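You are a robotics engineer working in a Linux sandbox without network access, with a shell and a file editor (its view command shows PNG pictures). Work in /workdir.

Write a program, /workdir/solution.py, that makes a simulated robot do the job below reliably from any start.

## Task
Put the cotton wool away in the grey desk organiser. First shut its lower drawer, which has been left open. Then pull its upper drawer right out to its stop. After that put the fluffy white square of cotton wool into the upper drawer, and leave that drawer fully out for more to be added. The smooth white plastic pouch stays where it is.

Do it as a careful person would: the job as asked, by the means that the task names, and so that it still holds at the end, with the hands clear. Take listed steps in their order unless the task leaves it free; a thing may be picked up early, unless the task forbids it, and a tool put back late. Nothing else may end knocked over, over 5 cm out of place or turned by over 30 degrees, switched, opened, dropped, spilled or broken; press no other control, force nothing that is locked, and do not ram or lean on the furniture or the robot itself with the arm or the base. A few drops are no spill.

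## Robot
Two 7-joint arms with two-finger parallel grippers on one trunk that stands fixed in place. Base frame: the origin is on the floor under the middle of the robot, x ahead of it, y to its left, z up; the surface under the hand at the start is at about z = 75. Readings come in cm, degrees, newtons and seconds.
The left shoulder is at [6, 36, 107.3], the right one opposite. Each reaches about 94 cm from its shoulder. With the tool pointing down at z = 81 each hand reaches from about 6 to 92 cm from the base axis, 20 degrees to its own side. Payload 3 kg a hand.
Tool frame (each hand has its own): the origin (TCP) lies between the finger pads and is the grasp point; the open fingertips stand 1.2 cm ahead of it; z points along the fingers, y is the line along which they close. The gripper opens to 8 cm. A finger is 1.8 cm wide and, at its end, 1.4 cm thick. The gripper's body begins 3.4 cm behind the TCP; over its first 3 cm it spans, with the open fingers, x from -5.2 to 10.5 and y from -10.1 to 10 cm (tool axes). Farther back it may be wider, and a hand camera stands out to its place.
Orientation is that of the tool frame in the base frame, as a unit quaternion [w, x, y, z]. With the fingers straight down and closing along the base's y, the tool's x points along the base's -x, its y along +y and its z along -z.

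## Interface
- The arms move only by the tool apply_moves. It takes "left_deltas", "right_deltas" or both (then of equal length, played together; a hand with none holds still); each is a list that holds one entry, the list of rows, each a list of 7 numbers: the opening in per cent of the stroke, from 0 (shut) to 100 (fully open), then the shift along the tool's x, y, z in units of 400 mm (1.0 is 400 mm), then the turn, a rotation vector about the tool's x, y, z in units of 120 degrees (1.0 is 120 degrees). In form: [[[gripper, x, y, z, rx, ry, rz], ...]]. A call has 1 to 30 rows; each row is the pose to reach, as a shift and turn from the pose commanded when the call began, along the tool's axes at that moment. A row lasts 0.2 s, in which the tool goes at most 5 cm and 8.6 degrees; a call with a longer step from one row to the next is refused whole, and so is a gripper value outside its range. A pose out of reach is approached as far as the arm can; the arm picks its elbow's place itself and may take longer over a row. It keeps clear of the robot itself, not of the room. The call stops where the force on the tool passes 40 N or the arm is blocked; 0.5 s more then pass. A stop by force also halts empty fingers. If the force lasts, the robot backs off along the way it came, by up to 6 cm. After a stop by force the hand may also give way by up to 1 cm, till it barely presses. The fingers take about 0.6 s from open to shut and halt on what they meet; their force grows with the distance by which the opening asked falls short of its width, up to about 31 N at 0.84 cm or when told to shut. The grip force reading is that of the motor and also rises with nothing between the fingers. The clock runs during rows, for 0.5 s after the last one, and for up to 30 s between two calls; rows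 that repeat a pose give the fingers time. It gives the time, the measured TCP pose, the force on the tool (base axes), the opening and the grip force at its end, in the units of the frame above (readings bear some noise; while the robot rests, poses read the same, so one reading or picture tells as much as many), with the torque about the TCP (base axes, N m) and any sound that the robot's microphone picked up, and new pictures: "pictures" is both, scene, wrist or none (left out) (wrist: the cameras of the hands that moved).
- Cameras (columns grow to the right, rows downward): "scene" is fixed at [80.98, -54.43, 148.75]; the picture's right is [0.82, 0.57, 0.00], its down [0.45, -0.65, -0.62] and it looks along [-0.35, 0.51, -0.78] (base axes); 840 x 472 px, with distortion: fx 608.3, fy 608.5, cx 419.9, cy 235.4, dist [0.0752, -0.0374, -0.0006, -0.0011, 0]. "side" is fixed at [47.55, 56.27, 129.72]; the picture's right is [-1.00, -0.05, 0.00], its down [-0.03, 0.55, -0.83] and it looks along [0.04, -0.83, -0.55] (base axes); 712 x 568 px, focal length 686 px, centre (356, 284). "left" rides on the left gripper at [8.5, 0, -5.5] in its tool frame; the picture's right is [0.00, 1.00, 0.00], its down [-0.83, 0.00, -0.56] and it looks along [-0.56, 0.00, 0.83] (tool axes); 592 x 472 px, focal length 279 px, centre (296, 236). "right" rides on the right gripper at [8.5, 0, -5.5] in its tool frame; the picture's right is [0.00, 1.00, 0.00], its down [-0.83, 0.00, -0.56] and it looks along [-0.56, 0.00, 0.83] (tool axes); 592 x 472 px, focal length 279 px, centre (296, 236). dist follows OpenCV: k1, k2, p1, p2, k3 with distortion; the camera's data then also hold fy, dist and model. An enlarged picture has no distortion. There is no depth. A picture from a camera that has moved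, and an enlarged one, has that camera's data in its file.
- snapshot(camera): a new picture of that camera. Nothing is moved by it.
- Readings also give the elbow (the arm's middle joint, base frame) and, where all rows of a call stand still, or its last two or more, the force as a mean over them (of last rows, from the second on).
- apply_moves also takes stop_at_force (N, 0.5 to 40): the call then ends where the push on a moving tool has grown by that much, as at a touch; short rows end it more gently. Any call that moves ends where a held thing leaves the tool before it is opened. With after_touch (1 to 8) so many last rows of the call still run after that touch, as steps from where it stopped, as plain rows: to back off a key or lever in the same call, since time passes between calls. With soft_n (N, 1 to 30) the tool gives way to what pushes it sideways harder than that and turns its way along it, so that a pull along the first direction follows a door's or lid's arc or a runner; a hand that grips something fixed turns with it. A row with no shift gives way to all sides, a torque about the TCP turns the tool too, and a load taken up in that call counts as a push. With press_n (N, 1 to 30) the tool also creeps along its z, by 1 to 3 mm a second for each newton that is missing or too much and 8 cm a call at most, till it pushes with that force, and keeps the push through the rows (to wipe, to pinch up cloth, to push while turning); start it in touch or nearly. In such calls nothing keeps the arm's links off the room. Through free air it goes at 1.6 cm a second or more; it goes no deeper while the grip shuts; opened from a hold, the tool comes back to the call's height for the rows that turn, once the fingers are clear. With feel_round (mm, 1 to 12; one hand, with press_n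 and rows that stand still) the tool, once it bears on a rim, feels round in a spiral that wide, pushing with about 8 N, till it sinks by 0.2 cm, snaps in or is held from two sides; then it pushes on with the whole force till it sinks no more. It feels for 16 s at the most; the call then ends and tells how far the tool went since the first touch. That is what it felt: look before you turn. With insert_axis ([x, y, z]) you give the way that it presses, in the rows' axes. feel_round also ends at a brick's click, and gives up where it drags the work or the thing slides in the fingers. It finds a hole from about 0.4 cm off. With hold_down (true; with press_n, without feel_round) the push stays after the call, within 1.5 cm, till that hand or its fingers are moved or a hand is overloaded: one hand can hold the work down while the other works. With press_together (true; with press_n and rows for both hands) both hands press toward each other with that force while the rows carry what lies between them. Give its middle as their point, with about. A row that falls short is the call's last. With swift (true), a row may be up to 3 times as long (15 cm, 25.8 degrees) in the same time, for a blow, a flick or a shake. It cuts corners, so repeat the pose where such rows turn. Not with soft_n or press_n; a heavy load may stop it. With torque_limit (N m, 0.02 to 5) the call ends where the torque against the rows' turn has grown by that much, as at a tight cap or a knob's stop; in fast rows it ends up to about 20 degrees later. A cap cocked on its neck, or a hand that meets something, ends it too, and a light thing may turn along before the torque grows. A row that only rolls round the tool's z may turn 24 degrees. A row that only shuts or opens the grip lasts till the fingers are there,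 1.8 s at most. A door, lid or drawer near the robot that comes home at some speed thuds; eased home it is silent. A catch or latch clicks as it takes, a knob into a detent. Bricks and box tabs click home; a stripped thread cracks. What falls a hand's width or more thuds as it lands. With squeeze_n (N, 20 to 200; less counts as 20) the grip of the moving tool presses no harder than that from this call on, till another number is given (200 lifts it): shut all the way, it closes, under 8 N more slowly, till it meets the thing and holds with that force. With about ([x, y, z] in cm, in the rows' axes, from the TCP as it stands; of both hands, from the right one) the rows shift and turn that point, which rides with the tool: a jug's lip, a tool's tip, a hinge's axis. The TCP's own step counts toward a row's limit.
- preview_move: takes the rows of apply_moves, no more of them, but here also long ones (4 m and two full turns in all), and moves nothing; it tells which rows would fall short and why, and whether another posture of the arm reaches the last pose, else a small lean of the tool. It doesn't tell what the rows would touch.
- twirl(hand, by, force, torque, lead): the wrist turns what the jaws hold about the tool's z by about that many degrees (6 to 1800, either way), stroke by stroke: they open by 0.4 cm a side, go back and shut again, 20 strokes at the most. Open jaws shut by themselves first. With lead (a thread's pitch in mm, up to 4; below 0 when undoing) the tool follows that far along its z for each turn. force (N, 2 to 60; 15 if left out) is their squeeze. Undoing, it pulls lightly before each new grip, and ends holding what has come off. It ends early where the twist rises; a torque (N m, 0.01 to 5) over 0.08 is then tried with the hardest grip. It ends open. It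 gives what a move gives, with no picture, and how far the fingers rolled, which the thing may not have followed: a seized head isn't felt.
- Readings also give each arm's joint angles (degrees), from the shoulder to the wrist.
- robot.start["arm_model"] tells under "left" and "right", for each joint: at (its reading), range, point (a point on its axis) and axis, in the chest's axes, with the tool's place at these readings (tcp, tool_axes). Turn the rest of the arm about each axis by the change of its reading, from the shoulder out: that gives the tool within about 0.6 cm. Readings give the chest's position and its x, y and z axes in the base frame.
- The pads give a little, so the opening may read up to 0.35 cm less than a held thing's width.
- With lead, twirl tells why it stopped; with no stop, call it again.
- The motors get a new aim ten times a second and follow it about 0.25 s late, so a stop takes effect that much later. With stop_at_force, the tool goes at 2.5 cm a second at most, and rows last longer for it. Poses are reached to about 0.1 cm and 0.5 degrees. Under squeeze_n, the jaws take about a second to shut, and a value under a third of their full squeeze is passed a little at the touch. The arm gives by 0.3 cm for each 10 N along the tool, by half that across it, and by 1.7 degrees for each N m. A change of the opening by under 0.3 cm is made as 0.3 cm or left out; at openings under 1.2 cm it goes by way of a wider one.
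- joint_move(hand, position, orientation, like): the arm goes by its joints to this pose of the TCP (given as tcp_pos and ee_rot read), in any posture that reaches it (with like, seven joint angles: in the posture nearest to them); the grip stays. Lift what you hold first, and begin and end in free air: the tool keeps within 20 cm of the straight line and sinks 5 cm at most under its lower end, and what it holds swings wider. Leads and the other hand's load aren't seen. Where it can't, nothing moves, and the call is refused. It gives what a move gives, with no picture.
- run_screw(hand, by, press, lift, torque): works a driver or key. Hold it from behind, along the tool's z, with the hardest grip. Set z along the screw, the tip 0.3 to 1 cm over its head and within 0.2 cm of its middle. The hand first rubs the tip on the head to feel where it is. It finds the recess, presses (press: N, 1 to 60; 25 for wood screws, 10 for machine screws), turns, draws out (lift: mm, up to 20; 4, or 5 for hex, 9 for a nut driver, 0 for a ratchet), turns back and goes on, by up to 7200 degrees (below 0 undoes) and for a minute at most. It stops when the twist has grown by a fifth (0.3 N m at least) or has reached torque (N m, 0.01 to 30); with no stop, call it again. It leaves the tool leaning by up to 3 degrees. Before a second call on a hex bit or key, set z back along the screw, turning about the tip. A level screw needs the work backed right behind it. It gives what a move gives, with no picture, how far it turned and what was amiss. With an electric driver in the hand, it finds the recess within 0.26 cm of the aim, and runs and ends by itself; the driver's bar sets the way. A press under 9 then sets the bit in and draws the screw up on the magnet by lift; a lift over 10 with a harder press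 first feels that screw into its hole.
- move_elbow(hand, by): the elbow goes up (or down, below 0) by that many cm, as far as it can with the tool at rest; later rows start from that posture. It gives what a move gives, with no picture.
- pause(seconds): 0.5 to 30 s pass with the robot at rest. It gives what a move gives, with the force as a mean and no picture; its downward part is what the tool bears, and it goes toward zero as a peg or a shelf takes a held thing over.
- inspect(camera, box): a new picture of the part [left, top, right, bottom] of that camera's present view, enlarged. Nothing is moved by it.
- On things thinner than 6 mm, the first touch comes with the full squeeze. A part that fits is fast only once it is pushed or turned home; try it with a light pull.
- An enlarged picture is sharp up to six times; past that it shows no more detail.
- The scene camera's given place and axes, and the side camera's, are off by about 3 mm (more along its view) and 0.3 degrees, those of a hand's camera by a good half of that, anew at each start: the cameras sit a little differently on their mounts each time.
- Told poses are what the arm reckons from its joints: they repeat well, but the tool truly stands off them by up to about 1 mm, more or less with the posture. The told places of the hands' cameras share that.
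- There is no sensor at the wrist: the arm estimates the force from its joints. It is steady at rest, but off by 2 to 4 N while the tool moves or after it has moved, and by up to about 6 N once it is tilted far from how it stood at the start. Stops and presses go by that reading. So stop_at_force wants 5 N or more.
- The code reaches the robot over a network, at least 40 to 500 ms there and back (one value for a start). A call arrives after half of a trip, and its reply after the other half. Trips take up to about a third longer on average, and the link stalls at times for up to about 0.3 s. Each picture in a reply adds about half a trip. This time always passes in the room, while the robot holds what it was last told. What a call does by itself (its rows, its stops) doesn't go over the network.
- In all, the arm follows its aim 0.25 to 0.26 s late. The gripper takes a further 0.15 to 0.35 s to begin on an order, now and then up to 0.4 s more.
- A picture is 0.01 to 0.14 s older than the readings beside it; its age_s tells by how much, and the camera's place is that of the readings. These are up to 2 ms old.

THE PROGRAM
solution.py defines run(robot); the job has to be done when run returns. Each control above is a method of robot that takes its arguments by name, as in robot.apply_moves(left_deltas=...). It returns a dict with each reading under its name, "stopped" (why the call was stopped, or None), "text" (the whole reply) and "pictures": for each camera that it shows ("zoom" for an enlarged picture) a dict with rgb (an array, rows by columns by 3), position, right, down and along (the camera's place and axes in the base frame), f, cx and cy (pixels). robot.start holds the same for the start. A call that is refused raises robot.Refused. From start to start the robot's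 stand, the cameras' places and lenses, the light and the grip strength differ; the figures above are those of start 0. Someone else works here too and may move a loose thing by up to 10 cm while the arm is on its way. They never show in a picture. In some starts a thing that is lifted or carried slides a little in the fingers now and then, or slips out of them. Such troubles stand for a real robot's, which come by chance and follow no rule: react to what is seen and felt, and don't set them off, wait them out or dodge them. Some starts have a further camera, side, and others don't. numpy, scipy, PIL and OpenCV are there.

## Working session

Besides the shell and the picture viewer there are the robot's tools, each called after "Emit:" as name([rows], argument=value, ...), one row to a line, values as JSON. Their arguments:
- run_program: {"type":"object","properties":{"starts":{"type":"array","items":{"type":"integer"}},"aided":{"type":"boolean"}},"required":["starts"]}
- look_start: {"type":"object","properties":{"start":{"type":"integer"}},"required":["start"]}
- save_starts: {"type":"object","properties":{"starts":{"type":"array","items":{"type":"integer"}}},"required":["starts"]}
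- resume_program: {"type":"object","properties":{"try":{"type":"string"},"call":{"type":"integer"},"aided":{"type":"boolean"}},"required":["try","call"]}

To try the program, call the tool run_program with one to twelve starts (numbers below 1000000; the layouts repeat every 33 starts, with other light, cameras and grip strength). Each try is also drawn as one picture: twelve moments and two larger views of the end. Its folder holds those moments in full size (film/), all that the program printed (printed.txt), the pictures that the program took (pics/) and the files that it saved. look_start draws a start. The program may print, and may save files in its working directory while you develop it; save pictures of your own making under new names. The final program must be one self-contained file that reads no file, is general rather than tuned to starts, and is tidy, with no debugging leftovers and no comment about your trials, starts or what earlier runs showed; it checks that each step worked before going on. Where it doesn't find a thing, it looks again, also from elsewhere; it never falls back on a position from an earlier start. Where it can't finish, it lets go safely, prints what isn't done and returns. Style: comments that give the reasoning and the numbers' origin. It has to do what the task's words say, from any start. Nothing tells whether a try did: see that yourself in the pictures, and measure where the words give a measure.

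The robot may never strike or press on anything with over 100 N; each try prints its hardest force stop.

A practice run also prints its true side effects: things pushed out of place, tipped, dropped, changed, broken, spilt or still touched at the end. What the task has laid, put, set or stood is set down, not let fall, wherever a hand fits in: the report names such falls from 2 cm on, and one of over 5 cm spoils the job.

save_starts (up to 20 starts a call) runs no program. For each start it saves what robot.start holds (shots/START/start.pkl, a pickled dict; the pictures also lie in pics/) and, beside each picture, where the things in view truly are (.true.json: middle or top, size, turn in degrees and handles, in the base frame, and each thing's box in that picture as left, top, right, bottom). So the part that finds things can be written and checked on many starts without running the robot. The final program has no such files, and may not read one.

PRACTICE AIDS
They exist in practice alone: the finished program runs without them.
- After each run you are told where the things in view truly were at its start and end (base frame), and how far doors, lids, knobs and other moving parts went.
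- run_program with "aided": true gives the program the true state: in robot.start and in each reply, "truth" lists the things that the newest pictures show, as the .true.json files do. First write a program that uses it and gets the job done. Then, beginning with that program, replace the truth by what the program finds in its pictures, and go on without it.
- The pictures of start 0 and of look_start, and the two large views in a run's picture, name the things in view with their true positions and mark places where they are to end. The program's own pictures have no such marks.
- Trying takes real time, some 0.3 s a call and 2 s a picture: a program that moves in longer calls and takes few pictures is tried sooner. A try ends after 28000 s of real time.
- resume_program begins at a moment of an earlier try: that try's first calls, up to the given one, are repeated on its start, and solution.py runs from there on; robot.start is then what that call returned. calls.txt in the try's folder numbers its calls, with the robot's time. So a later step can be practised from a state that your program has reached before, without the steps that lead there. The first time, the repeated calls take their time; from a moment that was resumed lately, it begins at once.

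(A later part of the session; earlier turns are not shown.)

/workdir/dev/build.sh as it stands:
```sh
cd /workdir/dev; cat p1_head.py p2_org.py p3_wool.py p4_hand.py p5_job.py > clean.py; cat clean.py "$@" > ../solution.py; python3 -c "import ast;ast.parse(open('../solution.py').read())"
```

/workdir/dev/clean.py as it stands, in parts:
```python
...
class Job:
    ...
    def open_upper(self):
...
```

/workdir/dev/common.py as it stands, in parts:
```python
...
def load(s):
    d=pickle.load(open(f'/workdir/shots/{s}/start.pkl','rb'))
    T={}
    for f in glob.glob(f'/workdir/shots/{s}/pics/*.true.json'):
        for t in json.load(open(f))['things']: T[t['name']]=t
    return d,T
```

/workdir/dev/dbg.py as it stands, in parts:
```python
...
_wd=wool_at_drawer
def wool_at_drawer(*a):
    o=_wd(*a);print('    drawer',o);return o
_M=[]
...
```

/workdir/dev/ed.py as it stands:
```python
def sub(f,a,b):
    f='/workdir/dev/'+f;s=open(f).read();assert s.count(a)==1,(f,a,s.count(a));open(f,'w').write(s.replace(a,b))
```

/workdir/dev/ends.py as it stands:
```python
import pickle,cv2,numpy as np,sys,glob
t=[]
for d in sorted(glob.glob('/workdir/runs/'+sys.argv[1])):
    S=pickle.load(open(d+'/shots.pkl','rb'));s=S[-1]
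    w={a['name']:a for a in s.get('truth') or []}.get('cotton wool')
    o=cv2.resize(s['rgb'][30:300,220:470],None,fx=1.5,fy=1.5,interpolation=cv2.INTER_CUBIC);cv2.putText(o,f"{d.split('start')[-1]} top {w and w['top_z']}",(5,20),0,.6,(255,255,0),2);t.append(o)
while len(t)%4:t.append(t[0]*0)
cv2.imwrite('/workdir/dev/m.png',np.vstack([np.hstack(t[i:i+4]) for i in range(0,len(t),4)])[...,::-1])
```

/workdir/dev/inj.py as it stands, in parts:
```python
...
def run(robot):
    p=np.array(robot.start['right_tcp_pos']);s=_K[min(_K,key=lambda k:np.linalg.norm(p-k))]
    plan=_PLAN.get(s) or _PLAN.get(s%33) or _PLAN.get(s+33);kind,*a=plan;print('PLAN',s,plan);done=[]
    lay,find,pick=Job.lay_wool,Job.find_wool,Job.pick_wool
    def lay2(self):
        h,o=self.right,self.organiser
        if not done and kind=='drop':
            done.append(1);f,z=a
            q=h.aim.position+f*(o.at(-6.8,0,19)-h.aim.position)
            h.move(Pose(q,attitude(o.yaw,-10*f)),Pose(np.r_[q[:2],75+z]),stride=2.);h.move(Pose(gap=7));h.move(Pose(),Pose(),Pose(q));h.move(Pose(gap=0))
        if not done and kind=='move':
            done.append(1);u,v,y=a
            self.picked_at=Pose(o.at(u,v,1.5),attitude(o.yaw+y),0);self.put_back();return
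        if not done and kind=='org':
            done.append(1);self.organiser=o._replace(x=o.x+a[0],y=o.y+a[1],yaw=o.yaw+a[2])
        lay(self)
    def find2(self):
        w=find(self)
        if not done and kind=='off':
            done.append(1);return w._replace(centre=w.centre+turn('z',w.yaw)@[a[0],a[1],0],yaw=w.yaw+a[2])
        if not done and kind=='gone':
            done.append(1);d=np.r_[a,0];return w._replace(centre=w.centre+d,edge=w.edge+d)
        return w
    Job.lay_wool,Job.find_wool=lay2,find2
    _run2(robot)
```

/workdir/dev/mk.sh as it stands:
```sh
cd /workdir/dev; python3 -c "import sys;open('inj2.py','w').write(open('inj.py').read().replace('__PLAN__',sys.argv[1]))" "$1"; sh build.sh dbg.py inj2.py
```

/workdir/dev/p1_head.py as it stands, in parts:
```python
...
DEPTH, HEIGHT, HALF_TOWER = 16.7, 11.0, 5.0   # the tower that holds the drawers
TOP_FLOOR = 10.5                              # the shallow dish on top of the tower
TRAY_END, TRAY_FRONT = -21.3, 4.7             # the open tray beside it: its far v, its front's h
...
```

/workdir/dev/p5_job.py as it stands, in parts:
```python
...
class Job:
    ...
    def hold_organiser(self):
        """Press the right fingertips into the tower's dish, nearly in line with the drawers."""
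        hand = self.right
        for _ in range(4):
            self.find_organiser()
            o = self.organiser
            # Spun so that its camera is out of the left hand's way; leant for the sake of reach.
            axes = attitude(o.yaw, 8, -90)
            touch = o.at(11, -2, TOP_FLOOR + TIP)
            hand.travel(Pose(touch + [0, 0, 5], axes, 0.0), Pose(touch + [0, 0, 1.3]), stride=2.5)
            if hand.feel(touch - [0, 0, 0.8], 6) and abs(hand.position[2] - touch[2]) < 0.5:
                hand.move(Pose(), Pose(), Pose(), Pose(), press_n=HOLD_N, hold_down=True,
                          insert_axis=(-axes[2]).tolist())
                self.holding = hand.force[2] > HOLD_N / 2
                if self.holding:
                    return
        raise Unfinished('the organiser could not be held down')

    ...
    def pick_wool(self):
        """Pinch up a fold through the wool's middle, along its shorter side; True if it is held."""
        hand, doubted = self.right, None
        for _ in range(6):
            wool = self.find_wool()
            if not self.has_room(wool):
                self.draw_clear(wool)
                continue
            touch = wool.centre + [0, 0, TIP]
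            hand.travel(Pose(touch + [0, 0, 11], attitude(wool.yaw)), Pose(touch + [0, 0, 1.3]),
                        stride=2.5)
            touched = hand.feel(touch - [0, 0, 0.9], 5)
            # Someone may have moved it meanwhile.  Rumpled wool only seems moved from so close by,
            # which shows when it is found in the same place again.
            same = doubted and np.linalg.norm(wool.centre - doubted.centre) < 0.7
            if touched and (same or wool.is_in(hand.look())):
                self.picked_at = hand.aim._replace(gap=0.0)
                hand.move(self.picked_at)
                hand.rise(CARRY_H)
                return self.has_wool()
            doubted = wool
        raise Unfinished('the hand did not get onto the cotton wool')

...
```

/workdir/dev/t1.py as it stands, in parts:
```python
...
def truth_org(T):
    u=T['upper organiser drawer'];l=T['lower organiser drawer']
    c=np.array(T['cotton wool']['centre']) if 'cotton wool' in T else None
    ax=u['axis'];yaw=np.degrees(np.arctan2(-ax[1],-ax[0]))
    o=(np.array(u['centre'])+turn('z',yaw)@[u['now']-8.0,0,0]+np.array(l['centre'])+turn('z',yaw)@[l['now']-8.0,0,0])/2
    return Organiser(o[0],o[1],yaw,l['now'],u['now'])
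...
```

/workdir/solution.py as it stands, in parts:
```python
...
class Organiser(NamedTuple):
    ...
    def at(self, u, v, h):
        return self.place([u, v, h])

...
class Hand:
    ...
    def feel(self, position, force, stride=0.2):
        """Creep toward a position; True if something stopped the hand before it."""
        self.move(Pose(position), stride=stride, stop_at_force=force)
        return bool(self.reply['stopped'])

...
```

```bash
cd /workdir; sed -i 's/def wool_at_drawer(\*a):/def wool_at_drawer(*a,**k):/;s/o=_wd(\*a);/o=_wd(*a,**k);/' dev/dbg.py; sh dev/build.sh; sed -n 7,24p runs/024_start606/log.txt | cut -c1-210; grep -h "hold_org" runs/024_start639/log.txt | cut -c1-210; grep -l "87.22" runs/0*/log.txt
```

```text
5 4.9 find_organiser<hold_organiser r [60.04, -24.02, 105.99] F [-0.6, 1.2, 0.6] g 8.0  [2, 1, 10, 117, 0, 60, 12]
6 shot 2 find_organiser<hold_organiser [9.0, 3.0] ([53.8, -1.0, 75.5], 75.7)
    org ([74.24, -18.85, -3.08, 8.94, 2.89], 131, 169)
7 6.8 find_organiser<hold_organiser r [70.45, -21.18, 102.01] F [-0.1, 1.2, 1.3] g 8.0  [4, 22, 9, 95, -4, 62, 18]
8 shot 3 find_organiser<hold_organiser [9.0, 3.0] ([53.8, -1.0, 75.5], 75.7)
    org ([74.24, -18.95, -2.98, 8.93, 2.91], 155, 189)
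9 10.4 hold_organiser<view_drawers r [85.14, -21.47, 88.05] F [-1.1, 0.3, 1.1] g 0.0  [0, 58, 18, 59, -20, 56, -68]
10 13.2 feel<hold_organiser r [85.16, -21.52, 86.37] F [-2.8, 0.6, 6.4] g 0.0  [0, 60, 17, 59, -20, 55, -67]
11 14.6 rise<find_organiser r [85.11, -21.58, 92.05] F [-0.8, -0.7, 0.4] g 0.0  [0, 55, 18, 59, -19, 60, -68]
12 17.6 find_organiser<hold_organiser r [70.44, -21.28, 101.93] F [0.5, 0.0, 0.4] g 8.0  [5, 22, 8, 96, -3, 61, 18]
13 shot 4 find_organiser<hold_organiser [9.0, 3.0] ([53.8, -1.0, 75.5], 75.7)
    org ([74.23, -18.9, -2.77, 8.91, 2.9], 153, 189)
14 21.2 hold_organiser<view_drawers r [85.19, -21.5, 88.07] F [0.4, 0.6, 1.4] g 0.0  [0, 58, 17, 59, -19, 56, -68]
15 24.3 feel<hold_organiser r [85.15, -21.5, 86.41] F [0.3, 0.9, 2.7] g 0.0  [0, 59, 17, 59, -19, 55, -68] stopped in row 11 (right hand): FELT
16 25.7 hold_organiser<view_drawers r [85.27, -21.5, 86.28] F [-6.5, -1.2, 23.8] g 0.0  [0, 60, 16, 59, -19, 54, -68]
17 29.1 view_drawers<shut_lower l [66.65, -6.64, 96.94] F [1.2, 0.8, -0.1] g 8.0  [29, 36, 5, 82, 5, 54, -51]
18 shot 5 view_drawers<shut_lower [9.0, 3.0] ([53.8, -1.0, 75.5], 75.7)
    org ([74.79, -18.97, -3.21, 9.05, 3.03], 128, 166)
5 6.1 find_organiser<hold_organiser r [60.03, -24.01, 105.94] F [0.3, 0.6, 1.1] g 8.0  [4, 1, 8, 118, 0, 60, 12]
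6 shot 2 find_organiser<hold_organiser [9.0, 3.0] ([53.8, -1.0, 75.5], 75.7)
7 8.1 find_organiser<hold_organiser r [70.81, -21.37, 101.97] F [-0.5, -0.8, 1.6] g 8.0  [6, 23, 7, 94, -3, 62, 18]
8 shot 3 find_organiser<hold_organiser [9.0, 3.0] ([53.8, -1.0, 75.5], 75.7)
9 11.9 hold_organiser<view_drawers r [85.4, -21.69, 88.0] F [0.5, -0.6, 0.8] g 0.0  [0, 59, 17, 58, -19, 56, -68]
10 14.8 feel<hold_organiser r [85.43, -21.72, 86.57] F [-0.5, -1.3, 1.1] g 0.0  [0, 60, 17, 58, -19, 55, -68] stopped in row 11 (right hand): FELT
11 16.3 hold_organiser<view_drawers r [85.43, -21.69, 86.44] F [-7.2, -2.1, 25.7] g 0.0  [0, 60, 16, 58, -19, 55, -68]
runs/016_start11/log.txt
runs/017_start5/log.txt
runs/018_start2/log.txt
```

```bash
cd /workdir/dev; python3 - <<'E'
from ed import sub
sub('p1_head.py',"TOP_FLOOR = 10.5 ","TOP_FLOOR = 10.3 ")
sub('p5_job.py',"""            if hand.feel(touch - [0, 0, 0.8], 6) and""","""            # The arm gives as it presses, so it aims well below.  A touch elsewhere is not the dish.
            if hand.feel(touch - [0, 0, 1.4], 6) and""".replace("so it aims well below.  A touch elsewhere is not the dish.","so it aims well below the height it has to stop at."))
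sub('p5_job.py',"hand.feel(touch - [0, 0, 0.9], 5)","hand.feel(touch - [0, 0, 1.4], 5)")
E
sh build.sh; awk 'length>100' ../solution.py; cp ../solution.py sol_025.py
python3 - <<'E'
exec(open('t1.py').read().split("if __name__")[0])
print(sorted((round(float(truth_org(load(s)[1]).x),1),s) for s in range(33)))
print([s%33 for s in [101,202,303,404,505,606,707,808,909,1010,1111,1212]])
import ast,re
src=open('../solution.py').read();t=ast.parse(src)
names=[n.name for n in ast.walk(t) if isinstance(n,(ast.FunctionDef,ast.ClassDef))]+[n.id for n in ast.walk(t) if isinstance(n,ast.Name)]
print('used once:',[n for n in set(names) if n not in dir(__builtins__) and len(re.findall(r'\b'+n+r'\b',src))<2])
E
grep -n -i -E "trial|truth|open\(|pickle|debug|start" ../solution.py
```

```text
[(61.9, 8), (63.0, 13), (63.6, 26), (63.7, 9), (64.0, 16), (64.4, 19), (64.5, 21), (64.5, 30), (64.7, 1), (64.8, 15), (64.8, 24), (65.3, 18), (65.6, 10), (65.8, 29), (66.1, 27), (66.3, 28), (67.3, 2), (67.4, 20), (67.5, 17), (67.6, 31), (68.3, 0), (68.6, 23), (68.7, 6), (68.9, 22), (69.0, 4), (69.5, 32), (70.1, 3), (70.6, 14), (70.7, 7), (71.8, 25), (74.5, 12), (75.3, 11), (76.2, 5)]
[2, 4, 6, 8, 10, 12, 14, 16, 18, 20, 22, 24]
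used once: []
115:        trials = shift + step * (np.indices([2 * count + 1] * 3).reshape(3, -1).T - count)
116:        pixels = view.project(points - trials[:, None])
118:        shift = trials[np.minimum(contrast, 0.8).mean(axis=1).argmax()]
237:               key=lambda trial: votes[trial.covers(view, grid)].sum())
403:        self.robot, self.side, self.reply = robot, side, robot.start
```

```bash
cd /workdir/dev; sed -i 's/\btrials\b/shifts/g' p1_head.py; sed -i 's/\btrial\b/guess/g' p2_org.py; sh build.sh; cp ../solution.py sol_025.py; md5sum ../solution.py
```

```text
c418e6f124b59f396f0677c8aad75164  ../solution.py
```

Emit:
run_program(starts=[2014,2016,2018,2020,2022,2024,2025,2026,2032,2038,2040,2044])

```text
start 2014: the program ran to its end; ended at 133 s after 64 calls; force stops 0; side effects: none; picture: runs/025_start2014/film.png
truly, at the start (base frame, cm): lower organiser drawer middle [63.7, -16.3, 76.7], slid to 9.0 (shut 0.0, open 13.0); upper organiser drawer middle [69.7, -16.6, 81.7], slid to 3.0 (shut 0.0, open 13.0); cotton wool middle [43.9, 1.8, 75.5], its own corners [[38.2, 8.5, 75.2], [37.5, -4.5, 75.3], [49.8, -5.2, 75.2], [50.4, 8.0, 75.2]], 100% lying open; upper organiser drawer inside top [69.8, -16.6, 80.6], turned -93.0 degrees; clear tape middle [62.2, 14.2, 75.9]; white plastic pouch middle [62.6, 20.9, 75.6]; desk organiser middle [72.6, -24.9, 80.5], turned -93.0 degrees
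truly, at the end (base frame, cm): lower organiser drawer middle [72.8, -16.7, 76.7], slid to 0.0 (shut 0.0, open 13.0); upper organiser drawer middle [59.8, -16.0, 81.7], slid to 13.0 (shut 0.0, open 13.0); cotton wool middle [59.0, -16.3, 81.9], its own corners [[53.3, -12.3, 80.8], [52.7, -15.2, 81.1], [65.0, -15.1, 80.9], [65.4, -12.9, 80.9]], 60% lying open; upper organiser drawer inside top [59.9, -16.0, 80.6], turned -93.0 degrees; desk organiser middle [72.7, -24.9, 80.5], turned -93.0 degrees; white plastic pouch middle [62.6, 20.9, 75.6]; clear tape middle [62.2, 14.2, 75.9]
truly, parts that move: lower organiser drawer slides from 0 (shut) to 130 (open) mm: 90 at the start, -0 to 90 on the way, 0 at the end; upper organiser drawer slides from 0 (shut) to 130 (open) mm: 30 at the start, 30 to 130 on the way, 130 at the end

start 2016: the program ran to its end; ended at 114 s after 64 calls; force stops 0; side effects: none; picture: runs/025_start2016/film.png
truly, at the start (base frame, cm): lower organiser drawer middle [69.1, -15.4, 76.7], slid to 9.0 (shut 0.0, open 13.0); upper organiser drawer middle [75.1, -14.9, 81.7], slid to 3.0 (shut 0.0, open 13.0); cotton wool middle [47.1, -0.2, 75.5], its own corners [[40.5, 5.8, 75.2], [41.5, -7.2, 75.3], [53.8, -6.3, 75.2], [52.6, 6.9, 75.2]], 100% lying open; upper organiser drawer inside top [75.1, -14.8, 80.6], turned -85.0 degrees; clear tape middle [63.4, 14.7, 75.9]; white plastic pouch middle [63.0, 21.3, 75.6]; desk organiser middle [79.1, -22.7, 80.5], turned -85.0 degrees
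truly, at the end (base frame, cm): lower organiser drawer middle [78.1, -14.6, 76.7], slid to 0.0 (shut 0.0, open 13.0); upper organiser drawer middle [65.1, -15.6, 81.7], slid to 13.0 (shut 0.0, open 13.0); cotton wool middle [64.3, -16.0, 81.8], its own corners [[58.1, -13.1, 80.9], [58.0, -15.5, 81.0], [70.2, -13.8, 80.9], [70.1, -11.8, 80.9]], 58% lying open; upper organiser drawer inside top [65.2, -15.6, 80.6], turned -85.0 degrees; desk organiser middle [79.1, -22.6, 80.5], turned -85.0 degrees; white plastic pouch middle [63.0, 21.3, 75.6]; clear tape middle [63.4, 14.7, 75.9]
truly, parts that move: lower organiser drawer slides from 0 (shut) to 130 (open) mm: 90 at the start, -0 to 90 on the way, 0 at the end; upper organiser drawer slides from 0 (shut) to 130 (open) mm: 30 at the start, 30 to 130 on the way, 130 at the end

start 2018: the program ran to its end; ended at 136 s after 64 calls; force stops 0; side effects: none; picture: runs/025_start2018/film.png
truly, at the start (base frame, cm): lower organiser drawer middle [75.2, -14.9, 76.7], slid to 9.0 (shut 0.0, open 13.0); upper organiser drawer middle [81.2, -15.1, 81.7], slid to 3.0 (shut 0.0, open 13.0); cotton wool middle [55.2, 2.8, 75.5], its own corners [[49.3, 9.5, 75.2], [48.8, -3.5, 75.3], [61.1, -4.0, 75.2], [61.5, 9.2, 75.2]], 100% lying open; upper organiser drawer inside top [81.3, -15.1, 80.6], turned -92.0 degrees; clear tape middle [73.2, 15.6, 75.9]; white plastic pouch middle [73.5, 22.3, 75.6]; desk organiser middle [84.3, -23.3, 80.5], turned -92.0 degrees
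truly, at the end (base frame, cm): lower organiser drawer middle [84.1, -15.2, 76.7], slid to 0.0 (shut 0.0, open 13.0); upper organiser drawer middle [71.2, -14.7, 81.7], slid to 13.0 (shut 0.0, open 13.0); cotton wool middle [70.3, -15.0, 81.8], its own corners [[64.4, -11.3, 80.9], [64.0, -13.8, 81.0], [76.3, -13.6, 80.9], [76.5, -11.4, 80.9]], 58% lying open; upper organiser drawer inside top [71.2, -14.7, 80.6], turned -92.0 degrees; desk organiser middle [84.2, -23.3, 80.5], turned -92.0 degrees; clear tape middle [73.2, 15.6, 75.9]; white plastic pouch middle [73.5, 22.3, 75.6]
truly, parts that move: lower organiser drawer slides from 0 (shut) to 130 (open) mm: 90 at the start, -0 to 90 on the way, 0 at the end; upper organiser drawer slides from 0 (shut) to 130 (open) mm: 30 at the start, 30 to 130 on the way, 130 at the end

start 2020: the program ran to its end; ended at 128 s after 64 calls; force stops 0; side effects: none; picture: runs/025_start2020/film.png
truly, at the start (base frame, cm): lower organiser drawer middle [69.7, -14.7, 76.7], slid to 9.0 (shut 0.0, open 13.0); upper organiser drawer middle [75.7, -14.0, 81.7], slid to 3.0 (shut 0.0, open 13.0); cotton wool middle [47.3, 0.0, 75.5], its own corners [[40.6, 5.8, 75.2], [42.0, -7.2, 75.3], [54.2, -5.9, 75.2], [52.7, 7.2, 75.2]], 100% lying open; upper organiser drawer inside top [75.8, -14.0, 80.6], turned -84.0 degrees; clear tape middle [63.3, 15.2, 75.9]; white plastic pouch middle [62.7, 21.8, 75.6]; desk organiser middle [79.9, -21.8, 80.5], turned -84.0 degrees
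truly, at the end (base frame, cm): lower organiser drawer middle [78.7, -13.7, 76.7], slid to 0.0 (shut 0.0, open 13.0); upper organiser drawer middle [65.7, -15.1, 81.7], slid to 13.0 (shut 0.0, open 13.0); cotton wool middle [65.0, -15.5, 81.8], its own corners [[58.6, -12.7, 80.9], [58.7, -15.1, 81.0], [70.9, -13.4, 80.9], [70.6, -11.1, 80.8]], 59% lying open; upper organiser drawer inside top [65.8, -15.0, 80.6], turned -84.0 degrees; desk organiser middle [79.9, -21.7, 80.5], turned -84.0 degrees; white plastic pouch middle [62.7, 21.8, 75.6]; clear tape middle [63.3, 15.2, 75.9]
truly, parts that move: lower organiser drawer slides from 0 (shut) to 130 (open) mm: 90 at the start, -0 to 90 on the way, 0 at the end; upper organiser drawer slides from 0 (shut) to 130 (open) mm: 30 at the start, 30 to 130 on the way, 130 at the end

start 2022: the program ran to its end; ended at 121 s after 64 calls; force stops 0; side effects: none; picture: runs/025_start2022/film.png
truly, at the start (base frame, cm): lower organiser drawer middle [62.7, -23.9, 76.7], slid to 9.0 (shut 0.0, open 13.0); upper organiser drawer middle [68.7, -24.1, 81.7], slid to 3.0 (shut 0.0, open 13.0); cotton wool middle [42.6, -6.2, 75.5], its own corners [[36.8, 0.5, 75.2], [36.3, -12.6, 75.3], [48.6, -13.1, 75.2], [49.0, 0.2, 75.2]], 100% lying open; upper organiser drawer inside top [68.8, -24.1, 80.6], turned -92.0 degrees; clear tape middle [60.6, 6.6, 75.9]; white plastic pouch middle [60.9, 13.3, 75.6]; desk organiser middle [71.7, -32.4, 80.5], turned -92.0 degrees
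truly, at the end (base frame, cm): lower organiser drawer middle [71.7, -24.2, 76.7], slid to 0.0 (shut 0.0, open 13.0); upper organiser drawer middle [58.7, -23.7, 81.7], slid to 13.0 (shut 0.0, open 13.0); cotton wool middle [57.7, -23.9, 81.9], its own corners [[51.9, -20.3, 80.9], [51.4, -23.2, 81.1], [63.6, -22.5, 81.1], [63.9, -20.3, 80.9]], 57% lying open; upper organiser drawer inside top [58.8, -23.7, 80.6], turned -92.0 degrees; desk organiser middle [71.7, -32.3, 80.5], turned -92.0 degrees; white plastic pouch middle [60.9, 13.3, 75.6]; clear tape middle [60.6, 6.6, 75.9]
truly, parts that move: lower organiser drawer slides from 0 (shut) to 130 (open) mm: 90 at the start, -0 to 90 on the way, 0 at the end; upper organiser drawer slides from 0 (shut) to 130 (open) mm: 30 at the start, 30 to 130 on the way, 130 at the end

start 2024: the program ran to its end; ended at 119 s after 64 calls; force stops 0; side effects: none; picture: runs/025_start2024/film.png
truly, at the start (base frame, cm): lower organiser drawer middle [74.3, -19.3, 76.7], slid to 9.0 (shut 0.0, open 13.0); upper organiser drawer middle [80.3, -18.7, 81.7], slid to 3.0 (shut 0.0, open 13.0); cotton wool middle [52.0, -4.5, 75.5], its own corners [[45.3, 1.3, 75.2], [46.6, -11.7, 75.3], [58.9, -10.5, 75.2], [57.5, 2.7, 75.2]], 100% lying open; upper organiser drawer inside top [80.4, -18.7, 80.6], turned -84.0 degrees; clear tape middle [68.1, 10.6, 75.9]; white plastic pouch middle [67.5, 17.2, 75.6]; desk organiser middle [84.4, -26.5, 80.5], turned -84.0 degrees
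truly, at the end (base frame, cm): lower organiser drawer middle [83.3, -18.4, 76.7], slid to 0.0 (shut 0.0, open 13.0); upper organiser drawer middle [70.3, -19.7, 81.7], slid to 13.0 (shut 0.0, open 13.0); cotton wool middle [69.5, -20.2, 81.9], its own corners [[63.1, -16.8, 80.8], [63.2, -20.5, 81.0], [75.4, -18.7, 80.9], [74.9, -15.4, 80.8]], 60% lying open; upper organiser drawer inside top [70.4, -19.7, 80.6], turned -84.0 degrees; desk organiser middle [84.4, -26.4, 80.5], turned -84.0 degrees; white plastic pouch middle [67.5, 17.2, 75.6]; clear tape middle [68.1, 10.6, 75.9]
truly, parts that move: lower organiser drawer slides from 0 (shut) to 130 (open) mm: 90 at the start, -0 to 90 on the way, 0 at the end; upper organiser drawer slides from 0 (shut) to 130 (open) mm: 30 at the start, 29.3 to 130 on the way, 130 at the end

start 2025: the program ran to its end; ended at 122 s after 64 calls; force stops 0; side effects: none; picture: runs/025_start2025/film.png
truly, at the start (base frame, cm): lower organiser drawer middle [73.5, -19.1, 76.7], slid to 9.0 (shut 0.0, open 13.0); upper organiser drawer middle [79.5, -19.5, 81.7], slid to 3.0 (shut 0.0, open 13.0); cotton wool middle [53.8, -1.0, 75.5], its own corners [[48.1, 5.8, 75.2], [47.3, -7.2, 75.3], [59.6, -8.0, 75.2], [60.3, 5.2, 75.2]], 100% lying open; upper organiser drawer inside top [79.6, -19.5, 80.6], turned -93.0 degrees; clear tape middle [72.1, 11.4, 75.9]; white plastic pouch middle [72.6, 18.1, 75.6]
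truly, at the end (base frame, cm): lower organiser drawer middle [82.5, -19.5, 76.7], slid to 0.0 (shut 0.0, open 13.0); upper organiser drawer middle [69.5, -18.8, 81.7], slid to 13.0 (shut 0.0, open 13.0); cotton wool middle [68.6, -19.0, 81.9], its own corners [[62.8, -15.3, 80.9], [62.3, -17.9, 81.0], [74.6, -17.6, 81.0], [74.8, -15.5, 80.9]], 56% lying open; upper organiser drawer inside top [69.6, -18.8, 80.6], turned -93.0 degrees; desk organiser middle [82.3, -27.7, 80.5], turned -93.0 degrees; clear tape middle [72.1, 11.4, 75.9]; white plastic pouch middle [72.6, 18.1, 75.6]
truly, parts that move: lower organiser drawer slides from 0 (shut) to 130 (open) mm: 90 at the start, -0 to 90 on the way, 0 at the end; upper organiser drawer slides from 0 (shut) to 130 (open) mm: 30 at the start, 30 to 130 on the way, 130 at the end

start 2026: the program ran to its end; ended at 136 s after 64 calls; force stops 0; side effects: none; picture: runs/025_start2026/film.png
truly, at the start (base frame, cm): lower organiser drawer middle [62.0, -13.9, 76.7], slid to 9.0 (shut 0.0, open 13.0); upper organiser drawer middle [68.0, -14.1, 81.7], slid to 3.0 (shut 0.0, open 13.0); cotton wool middle [41.9, 3.7, 75.5], its own corners [[36.0, 10.4, 75.2], [35.6, -2.6, 75.3], [47.9, -3.1, 75.2], [48.2, 10.1, 75.2]], 100% lying open; upper organiser drawer inside top [68.1, -14.1, 80.6], turned -92.0 degrees; clear tape middle [59.9, 16.6, 75.9]; white plastic pouch middle [60.2, 23.2, 75.6]; desk organiser middle [71.1, -22.3, 80.5], turned -92.0 degrees
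truly, at the end (base frame, cm): lower organiser drawer middle [71.0, -14.1, 76.7], slid to 0.0 (shut 0.0, open 13.0); upper organiser drawer middle [58.0, -13.7, 81.7], slid to 13.0 (shut 0.0, open 13.0); cotton wool middle [57.3, -14.0, 81.8], its own corners [[51.4, -10.3, 80.9], [51.0, -12.8, 80.9], [63.3, -12.6, 80.9], [63.5, -10.4, 80.9]], 57% lying open; upper organiser drawer inside top [58.1, -13.7, 80.6], turned -92.0 degrees; desk organiser middle [71.1, -22.3, 80.5], turned -92.0 degrees; white plastic pouch middle [60.2, 23.2, 75.6]; clear tape middle [59.9, 16.6, 75.9]
truly, parts that move: lower organiser drawer slides from 0 (shut) to 130 (open) mm: 90 at the start, -0 to 90 on the way, 0 at the end; upper organiser drawer slides from 0 (shut) to 130 (open) mm: 30 at the start, 30 to 130 on the way, 130 at the end

start 2032: the program ran to its end; ended at 126 s after 64 calls; force stops 0; side effects: none; picture: runs/025_start2032/film.png
truly, at the start (base frame, cm): lower organiser drawer middle [63.4, -15.2, 76.7], slid to 9.0 (shut 0.0, open 13.0); upper organiser drawer middle [69.4, -14.8, 81.7], slid to 3.0 (shut 0.0, open 13.0); cotton wool middle [41.8, 0.6, 75.5], its own corners [[35.4, 6.8, 75.2], [36.1, -6.3, 75.3], [48.4, -5.6, 75.2], [47.6, 7.6, 75.2]], 100% lying open; clear tape middle [58.6, 15.0, 75.9]; white plastic pouch middle [58.3, 21.7, 75.6]; desk organiser middle [73.2, -22.8, 80.5], turned -87.0 degrees
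truly, at the end (base frame, cm): lower organiser drawer middle [72.4, -14.6, 76.7], slid to 0.0 (shut 0.0, open 13.0); upper organiser drawer middle [59.4, -15.4, 81.7], slid to 13.0 (shut 0.0, open 13.0); cotton wool middle [58.6, -15.5, 81.9], its own corners [[52.4, -12.5, 80.9], [52.3, -14.8, 81.0], [64.5, -13.4, 81.0], [64.5, -11.6, 81.0]], 57% lying open; upper organiser drawer inside top [59.5, -15.3, 80.6], turned -87.0 degrees; desk organiser middle [73.2, -22.8, 80.5], turned -87.0 degrees; white plastic pouch middle [58.3, 21.7, 75.6]; clear tape middle [58.6, 15.0, 75.9]
truly, parts that move: lower organiser drawer slides from 0 (shut) to 130 (open) mm: 90 at the start, -0 to 90 on the way, 0 at the end; upper organiser drawer slides from 0 (shut) to 130 (open) mm: 30 at the start, 30 to 130 on the way, 130 at the end

start 2038: the program ran to its end; ended at 117 s after 64 calls; force stops 0; side effects: none; picture: runs/025_start2038/film.png
truly, at the start (base frame, cm): lower organiser drawer middle [70.8, -18.3, 76.7], slid to 9.0 (shut 0.0, open 13.0); upper organiser drawer middle [76.8, -18.0, 81.7], slid to 3.0 (shut 0.0, open 13.0); cotton wool middle [49.5, -2.1, 75.5], its own corners [[43.2, 4.2, 75.2], [43.6, -8.9, 75.3], [55.9, -8.5, 75.2], [55.4, 4.7, 75.2]], 100% lying open; upper organiser drawer inside top [76.9, -18.0, 80.6], turned -88.0 degrees; clear tape middle [66.5, 12.0, 75.9]; white plastic pouch middle [66.3, 18.7, 75.6]; desk organiser middle [80.4, -26.1, 80.5], turned -88.0 degrees
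truly, at the end (base frame, cm): lower organiser drawer middle [79.8, -17.9, 76.7], slid to 0.0 (shut 0.0, open 13.0); upper organiser drawer middle [66.8, -18.4, 81.7], slid to 13.0 (shut 0.0, open 13.0); cotton wool middle [65.9, -18.7, 81.9], its own corners [[59.7, -15.8, 81.0], [59.6, -18.1, 81.0], [71.8, -16.4, 80.9], [71.7, -14.6, 80.9]], 57% lying open; upper organiser drawer inside top [66.9, -18.4, 80.6], turned -88.0 degrees; desk organiser middle [80.4, -26.0, 80.5], turned -88.0 degrees; white plastic pouch middle [66.3, 18.7, 75.6]; clear tape middle [66.5, 12.0, 75.9]
truly, parts that move: lower organiser drawer slides from 0 (shut) to 130 (open) mm: 90 at the start, -0 to 90 on the way, 0 at the end; upper organiser drawer slides from 0 (shut) to 130 (open) mm: 30 at the start, 30 to 130 on the way, 130 at the end

start 2040: the program ran to its end; ended at 123 s after 64 calls; force stops 0; side effects: none; picture: runs/025_start2040/film.png
truly, at the start (base frame, cm): lower organiser drawer middle [65.1, -19.6, 76.7], slid to 9.0 (shut 0.0, open 13.0); upper organiser drawer middle [71.1, -20.3, 81.7], slid to 3.0 (shut 0.0, open 13.0); cotton wool middle [46.5, -0.4, 75.5], its own corners [[41.2, 6.7, 75.2], [39.7, -6.2, 75.3], [51.9, -7.7, 75.2], [53.4, 5.5, 75.2]], 100% lying open; upper organiser drawer inside top [71.2, -20.3, 80.6], turned -96.0 degrees; desk organiser middle [73.5, -28.8, 80.5], turned -96.0 degrees; clear tape middle [65.5, 10.9, 75.9]; white plastic pouch middle [66.3, 17.6, 75.6]
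truly, at the end (base frame, cm): lower organiser drawer middle [74.1, -20.6, 76.7], slid to 0.0 (shut 0.0, open 13.0); upper organiser drawer middle [61.2, -19.1, 81.7], slid to 13.0 (shut 0.0, open 13.0); cotton wool middle [60.2, -19.4, 81.9], its own corners [[54.7, -14.8, 80.8], [54.1, -18.4, 81.0], [66.4, -19.4, 80.9], [66.6, -15.9, 80.8]], 60% lying open; upper organiser drawer inside top [61.3, -19.1, 80.6], turned -97.0 degrees; desk organiser middle [73.5, -28.7, 80.5], turned -97.0 degrees; white plastic pouch middle [66.3, 17.6, 75.6]; clear tape middle [65.5, 10.9, 75.9]
truly, parts that move: lower organiser drawer slides from 0 (shut) to 130 (open) mm: 90 at the start, -0 to 90 on the way, 0 at the end; upper organiser drawer slides from 0 (shut) to 130 (open) mm: 30 at the start, 30 to 130 on the way, 130 at the end

start 2044: the program ran to its end; ended at 119 s after 64 calls; force stops 0; side effects: none; picture: runs/025_start2044/film.png
truly, at the start (base frame, cm): lower organiser drawer middle [66.6, -19.3, 76.7], slid to 9.0 (shut 0.0, open 13.0); upper organiser drawer middle [72.6, -18.6, 81.7], slid to 3.0 (shut 0.0, open 13.0); cotton wool middle [44.2, -4.7, 75.5], its own corners [[37.4, 1.1, 75.2], [38.8, -11.9, 75.3], [51.1, -10.6, 75.2], [49.5, 2.5, 75.2]], 100% lying open; upper organiser drawer inside top [72.6, -18.6, 80.6], turned -84.0 degrees; clear tape middle [60.1, 10.6, 75.9]; white plastic pouch middle [59.4, 17.2, 75.6]; desk organiser middle [76.8, -26.3, 80.5], turned -84.0 degrees
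truly, at the end (base frame, cm): lower organiser drawer middle [75.5, -18.2, 76.7], slid to 0.0 (shut 0.0, open 13.0); upper organiser drawer middle [62.6, -19.7, 81.7], slid to 13.0 (shut 0.0, open 13.0); cotton wool middle [61.7, -20.1, 81.9], its own corners [[55.4, -17.3, 80.9], [55.3, -20.0, 81.0], [67.4, -17.8, 81.1], [67.3, -15.6, 80.9]], 57% lying open; upper organiser drawer inside top [62.7, -19.7, 80.6], turned -84.0 degrees; desk organiser middle [76.8, -26.3, 80.5], turned -84.0 degrees; white plastic pouch middle [59.4, 17.2, 75.6]; clear tape middle [60.1, 10.6, 75.9]
truly, parts that move: lower organiser drawer slides from 0 (shut) to 130 (open) mm: 90 at the start, -0 to 90 on the way, 0 at the end; upper organiser drawer slides from 0 (shut) to 130 (open) mm: 30 at the start, 30 to 130 on the way, 130 at the end
```

```bash
cd /workdir; cat runs/025_*/printed.txt | wc -c; python3 - <<'E'
import cv2,glob,numpy as np
t=[]
for d in sorted(glob.glob('runs/025_*')):
    im=cv2.imread(sorted(glob.glob(d+'/pics/*_right.png'))[-1])[50:330,200:470];im=cv2.resize(im,(240,249));cv2.putText(im,d[-4:],(5,20),0,.6,(0,255,255),2);t.append(im)
cv2.imwrite('dev/ends25.png',np.vstack([np.hstack(t[:6]),np.hstack(t[6:])]))
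E
cd dev; python3 - <<'E'
from ed import sub
sub('inj.py',"    Job.lay_wool,Job.find_wool=lay2,find2\n","""    tuck=Job.tuck_wool
    def tuck2(self,way):
        tuck(self,way)
        if not done and kind=='repull': done.append(1);self.open_upper()
    Job.lay_wool,Job.find_wool,Job.tuck_wool=lay2,find2,tuck2
""")
E
sh mk.sh "{26:('drop',.82,19),33:('drop',.92,18),24:('drop',.45,19),23:('repull',),22:('drop',.74,19)}"
```

```text
0
```

View /workdir/dev/ends25.png

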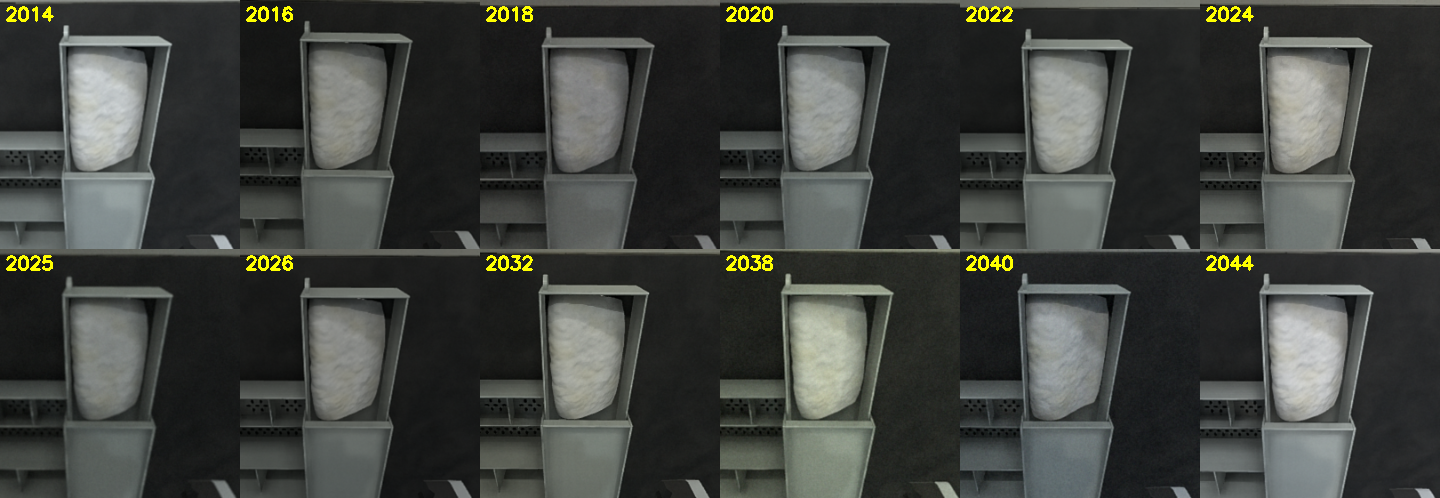

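Emit:
run_program(starts=[22,23,24,26,33], aided=true)

```text
start 22: the program ran to its end; ended at 177 s after 93 calls; force stops 0; side effects: none; picture: runs/026_start22/film.png
truly, at the start (base frame, cm): lower organiser drawer middle [67.9, -12.5, 76.7], slid to 9.0 (shut 0.0, open 13.0); upper organiser drawer middle [73.9, -12.5, 81.7], slid to 3.0 (shut 0.0, open 13.0); cotton wool middle [47.2, 4.5, 75.5], its own corners [[41.2, 11.0, 75.2], [41.1, -2.1, 75.3], [53.4, -2.2, 75.2], [53.4, 11.1, 75.2]], 100% lying open; clear tape middle [64.8, 17.9, 75.9]; white plastic pouch middle [64.9, 24.6, 75.6]; desk organiser middle [77.2, -20.7, 80.5], turned -90.0 degrees
truly, at the end (base frame, cm): lower organiser drawer middle [76.9, -12.5, 76.7], slid to 0.0 (shut 0.0, open 13.0); upper organiser drawer middle [63.9, -12.4, 81.7], slid to 13.0 (shut 0.0, open 13.0); cotton wool middle [63.1, -12.8, 81.9], its own corners [[57.2, -11.9, 81.3], [57.0, -8.8, 80.9], [69.0, -8.7, 80.8], [69.4, -12.6, 80.9]], 60% lying open; upper organiser drawer inside top [64.0, -12.4, 80.6], turned -90.0 degrees; desk organiser middle [77.2, -20.6, 80.5], turned -90.0 degrees; white plastic pouch middle [64.9, 24.6, 75.6]; clear tape middle [64.8, 17.9, 75.9]
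truly, parts that move: lower organiser drawer slides from 0 (shut) to 130 (open) mm: 90 at the start, -0 to 90 on the way, 0 at the end; upper organiser drawer slides from 0 (shut) to 130 (open) mm: 30 at the start, 30 to 130 on the way, 130 at the end
PLAN 22 ('drop', 0.74, 19)
thuds 0

start 23: the program ran to its end; ended at 165 s after 83 calls; force stops 0; side effects: none; picture: runs/026_start23/film.png
truly, at the start (base frame, cm): lower organiser drawer middle [67.6, -19.3, 76.7], slid to 9.0 (shut 0.0, open 13.0); upper organiser drawer middle [73.6, -19.8, 81.7], slid to 3.0 (shut 0.0, open 13.0); cotton wool middle [48.5, -0.5, 75.5], its own corners [[43.1, 6.5, 75.2], [41.9, -6.5, 75.3], [54.1, -7.7, 75.2], [55.2, 5.5, 75.2]], 100% lying open; upper organiser drawer inside top [73.7, -19.8, 80.6], turned -95.0 degrees; clear tape middle [67.2, 11.3, 75.9]; white plastic pouch middle [67.8, 17.9, 75.6]; desk organiser middle [76.2, -28.2, 80.5], turned -95.0 degrees
truly, at the end (base frame, cm): lower organiser drawer middle [76.7, -19.9, 76.7], slid to 0.0 (shut 0.0, open 13.0); upper organiser drawer middle [63.7, -18.7, 81.7], slid to 13.0 (shut 0.0, open 13.0); cotton wool middle [62.8, -19.0, 81.8], its own corners [[57.1, -14.7, 80.8], [56.6, -18.0, 81.0], [68.9, -18.3, 80.9], [69.1, -15.5, 80.8]], 61% lying open; upper organiser drawer inside top [63.8, -18.7, 80.6], turned -95.0 degrees; desk organiser middle [76.3, -28.0, 80.5], turned -95.0 degrees; white plastic pouch middle [67.8, 17.9, 75.6]; clear tape middle [67.2, 11.3, 75.9]
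truly, parts that move: lower organiser drawer slides from 0 (shut) to 130 (open) mm: 90 at the start, -0 to 90 on the way, 0 at the end; upper organiser drawer slides from 0 (shut) to 130 (open) mm: 30 at the start, 30 to 130 on the way, 130 at the end
PLAN 23 ('repull',)
thuds 1

start 24: the program ran to its end; ended at 173 s after 91 calls; force stops 0; side effects: none; picture: runs/026_start24/film.png
truly, at the start (base frame, cm): lower organiser drawer middle [63.8, -14.9, 76.7], slid to 9.0 (shut 0.0, open 13.0); upper organiser drawer middle [69.8, -14.8, 81.7], slid to 3.0 (shut 0.0, open 13.0); cotton wool middle [42.7, 1.5, 75.5], its own corners [[36.5, 7.9, 75.2], [36.8, -5.2, 75.3], [49.1, -4.9, 75.2], [48.7, 8.3, 75.2]], 100% lying open; clear tape middle [59.9, 15.4, 75.9]; white plastic pouch middle [59.8, 22.0, 75.6]; desk organiser middle [73.3, -22.8, 80.5], turned -89.0 degrees
truly, at the end (base frame, cm): lower organiser drawer middle [72.9, -14.7, 76.7], slid to 0.0 (shut 0.0, open 13.0); upper organiser drawer middle [59.9, -15.0, 81.7], slid to 13.0 (shut 0.0, open 13.0); cotton wool middle [59.0, -15.3, 81.9], its own corners [[53.0, -11.8, 80.9], [52.7, -14.5, 81.1], [65.0, -13.8, 81.1], [65.0, -11.3, 80.9]], 59% lying open; upper organiser drawer inside top [59.9, -14.9, 80.6], turned -89.0 degrees; desk organiser middle [73.3, -22.8, 80.5], turned -89.0 degrees; white plastic pouch middle [59.8, 22.0, 75.6]; clear tape middle [59.9, 15.4, 75.9]
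truly, parts that move: lower organiser drawer slides from 0 (shut) to 130 (open) mm: 90 at the start, -0 to 90 on the way, 0 at the end; upper organiser drawer slides from 0 (shut) to 130 (open) mm: 30 at the start, 30 to 130 on the way, 130 at the end
PLAN 24 ('drop', 0.45, 19)
thuds 1

start 26: the program ran to its end; ended at 231 s after 120 calls; force stops 0; side effects: none; picture: runs/026_start26/film.png
truly, at the start (base frame, cm): lower organiser drawer middle [62.6, -19.8, 76.7], slid to 9.0 (shut 0.0, open 13.0); upper organiser drawer middle [68.6, -20.1, 81.7], slid to 3.0 (shut 0.0, open 13.0); cotton wool middle [42.9, -1.6, 75.5], its own corners [[37.3, 5.2, 75.2], [36.4, -7.8, 75.3], [48.7, -8.6, 75.2], [49.5, 4.6, 75.2]], 100% lying open; upper organiser drawer inside top [68.6, -20.1, 80.6], turned -93.0 degrees; clear tape middle [61.2, 10.8, 75.9]; white plastic pouch middle [61.7, 17.4, 75.6]; desk organiser middle [71.4, -28.5, 80.5], turned -93.0 degrees
truly, at the end (base frame, cm): lower organiser drawer middle [71.5, -20.3, 76.7], slid to 0.0 (shut 0.0, open 13.0); upper organiser drawer middle [58.6, -19.5, 81.7], slid to 13.0 (shut 0.0, open 13.0); cotton wool middle [58.1, -18.4, 82.6], its own corners [[51.4, -16.3, 85.9], [52.7, -23.3, 80.9], [64.7, -23.4, 81.1], [63.3, -16.4, 87.0]], 61% lying open; upper organiser drawer inside top [58.6, -19.5, 80.6], turned -93.0 degrees; desk organiser middle [71.4, -28.5, 80.5], turned -93.0 degrees; white plastic pouch middle [61.7, 17.4, 75.6]; clear tape middle [61.2, 10.8, 75.9]
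truly, parts that move: lower organiser drawer slides from 0 (shut) to 130 (open) mm: 90 at the start, -0 to 90 on the way, 0 at the end; upper organiser drawer slides from 0 (shut) to 130 (open) mm: 30 at the start, 30 to 130 on the way, 130 at the end
PLAN 26 ('drop', 0.82, 19)
thuds 0

start 33: the program ran to its end; ended at 179 s after 99 calls; force stops 0; side effects: none; picture: runs/026_start33/film.png
truly, at the start (base frame, cm): lower organiser drawer middle [67.3, -17.6, 76.7], slid to 9.0 (shut 0.0, open 13.0); upper organiser drawer middle [73.3, -17.3, 81.7], slid to 3.0 (shut 0.0, open 13.0); cotton wool middle [45.7, -1.8, 75.5], its own corners [[39.3, 4.3, 75.2], [40.0, -8.7, 75.3], [52.3, -8.1, 75.2], [51.5, 5.1, 75.2]], 100% lying open; upper organiser drawer inside top [73.4, -17.3, 80.6], turned -87.0 degrees; clear tape middle [62.5, 12.6, 75.9]; white plastic pouch middle [62.2, 19.2, 75.6]; desk organiser middle [77.1, -25.2, 80.5], turned -87.0 degrees
truly, at the end (base frame, cm): lower organiser drawer middle [76.3, -17.0, 76.7], slid to 0.0 (shut 0.0, open 13.0); upper organiser drawer middle [63.3, -17.2, 81.7], slid to 12.99 (shut 0.0, open 13.0); cotton wool middle [62.6, -17.8, 82.1], its own corners [[56.6, -16.0, 81.5], [55.9, -16.8, 80.9], [67.8, -14.1, 80.8], [68.6, -14.5, 81.4]], 49% lying open; upper organiser drawer inside top [63.4, -17.2, 80.6], turned -89.0 degrees; desk organiser middle [76.7, -25.2, 80.5], turned -89.0 degrees; white plastic pouch middle [62.2, 19.2, 75.6]; clear tape middle [62.5, 12.6, 75.9]
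truly, parts that move: lower organiser drawer slides from 0 (shut) to 130 (open) mm: 90 at the start, -0 to 90 on the way, 0 at the end; upper organiser drawer slides from 0 (shut) to 130 (open) mm: 30 at the start, 30 to 130 on the way, 129.9 at the end
PLAN 33 ('drop', 0.92, 18)
thuds 0
```

```bash
cd /workdir; python3 dev/ends.py '026*'; sh dev/build.sh; md5sum solution.py dev/sol_025.py; tail -n 16 solution.py
```

```text
c418e6f124b59f396f0677c8aad75164  solution.py
c418e6f124b59f396f0677c8aad75164  dev/sol_025.py
        self.right.rise(20)


def run(robot):
    job = Job(robot)
    steps = [('shutting the lower drawer', job.shut_lower),
             ('pulling the upper drawer out', job.open_upper),
             ('putting the cotton wool in', job.stow_wool)]
    try:
        job.prepare()
        while steps:
            steps[0][1]()
            steps.pop(0)
    except (Unfinished, robot.Refused) as reason:
        print(f"Not done: {', '.join(name for name, _ in steps)} ({reason}).")
        job.let_go()
```

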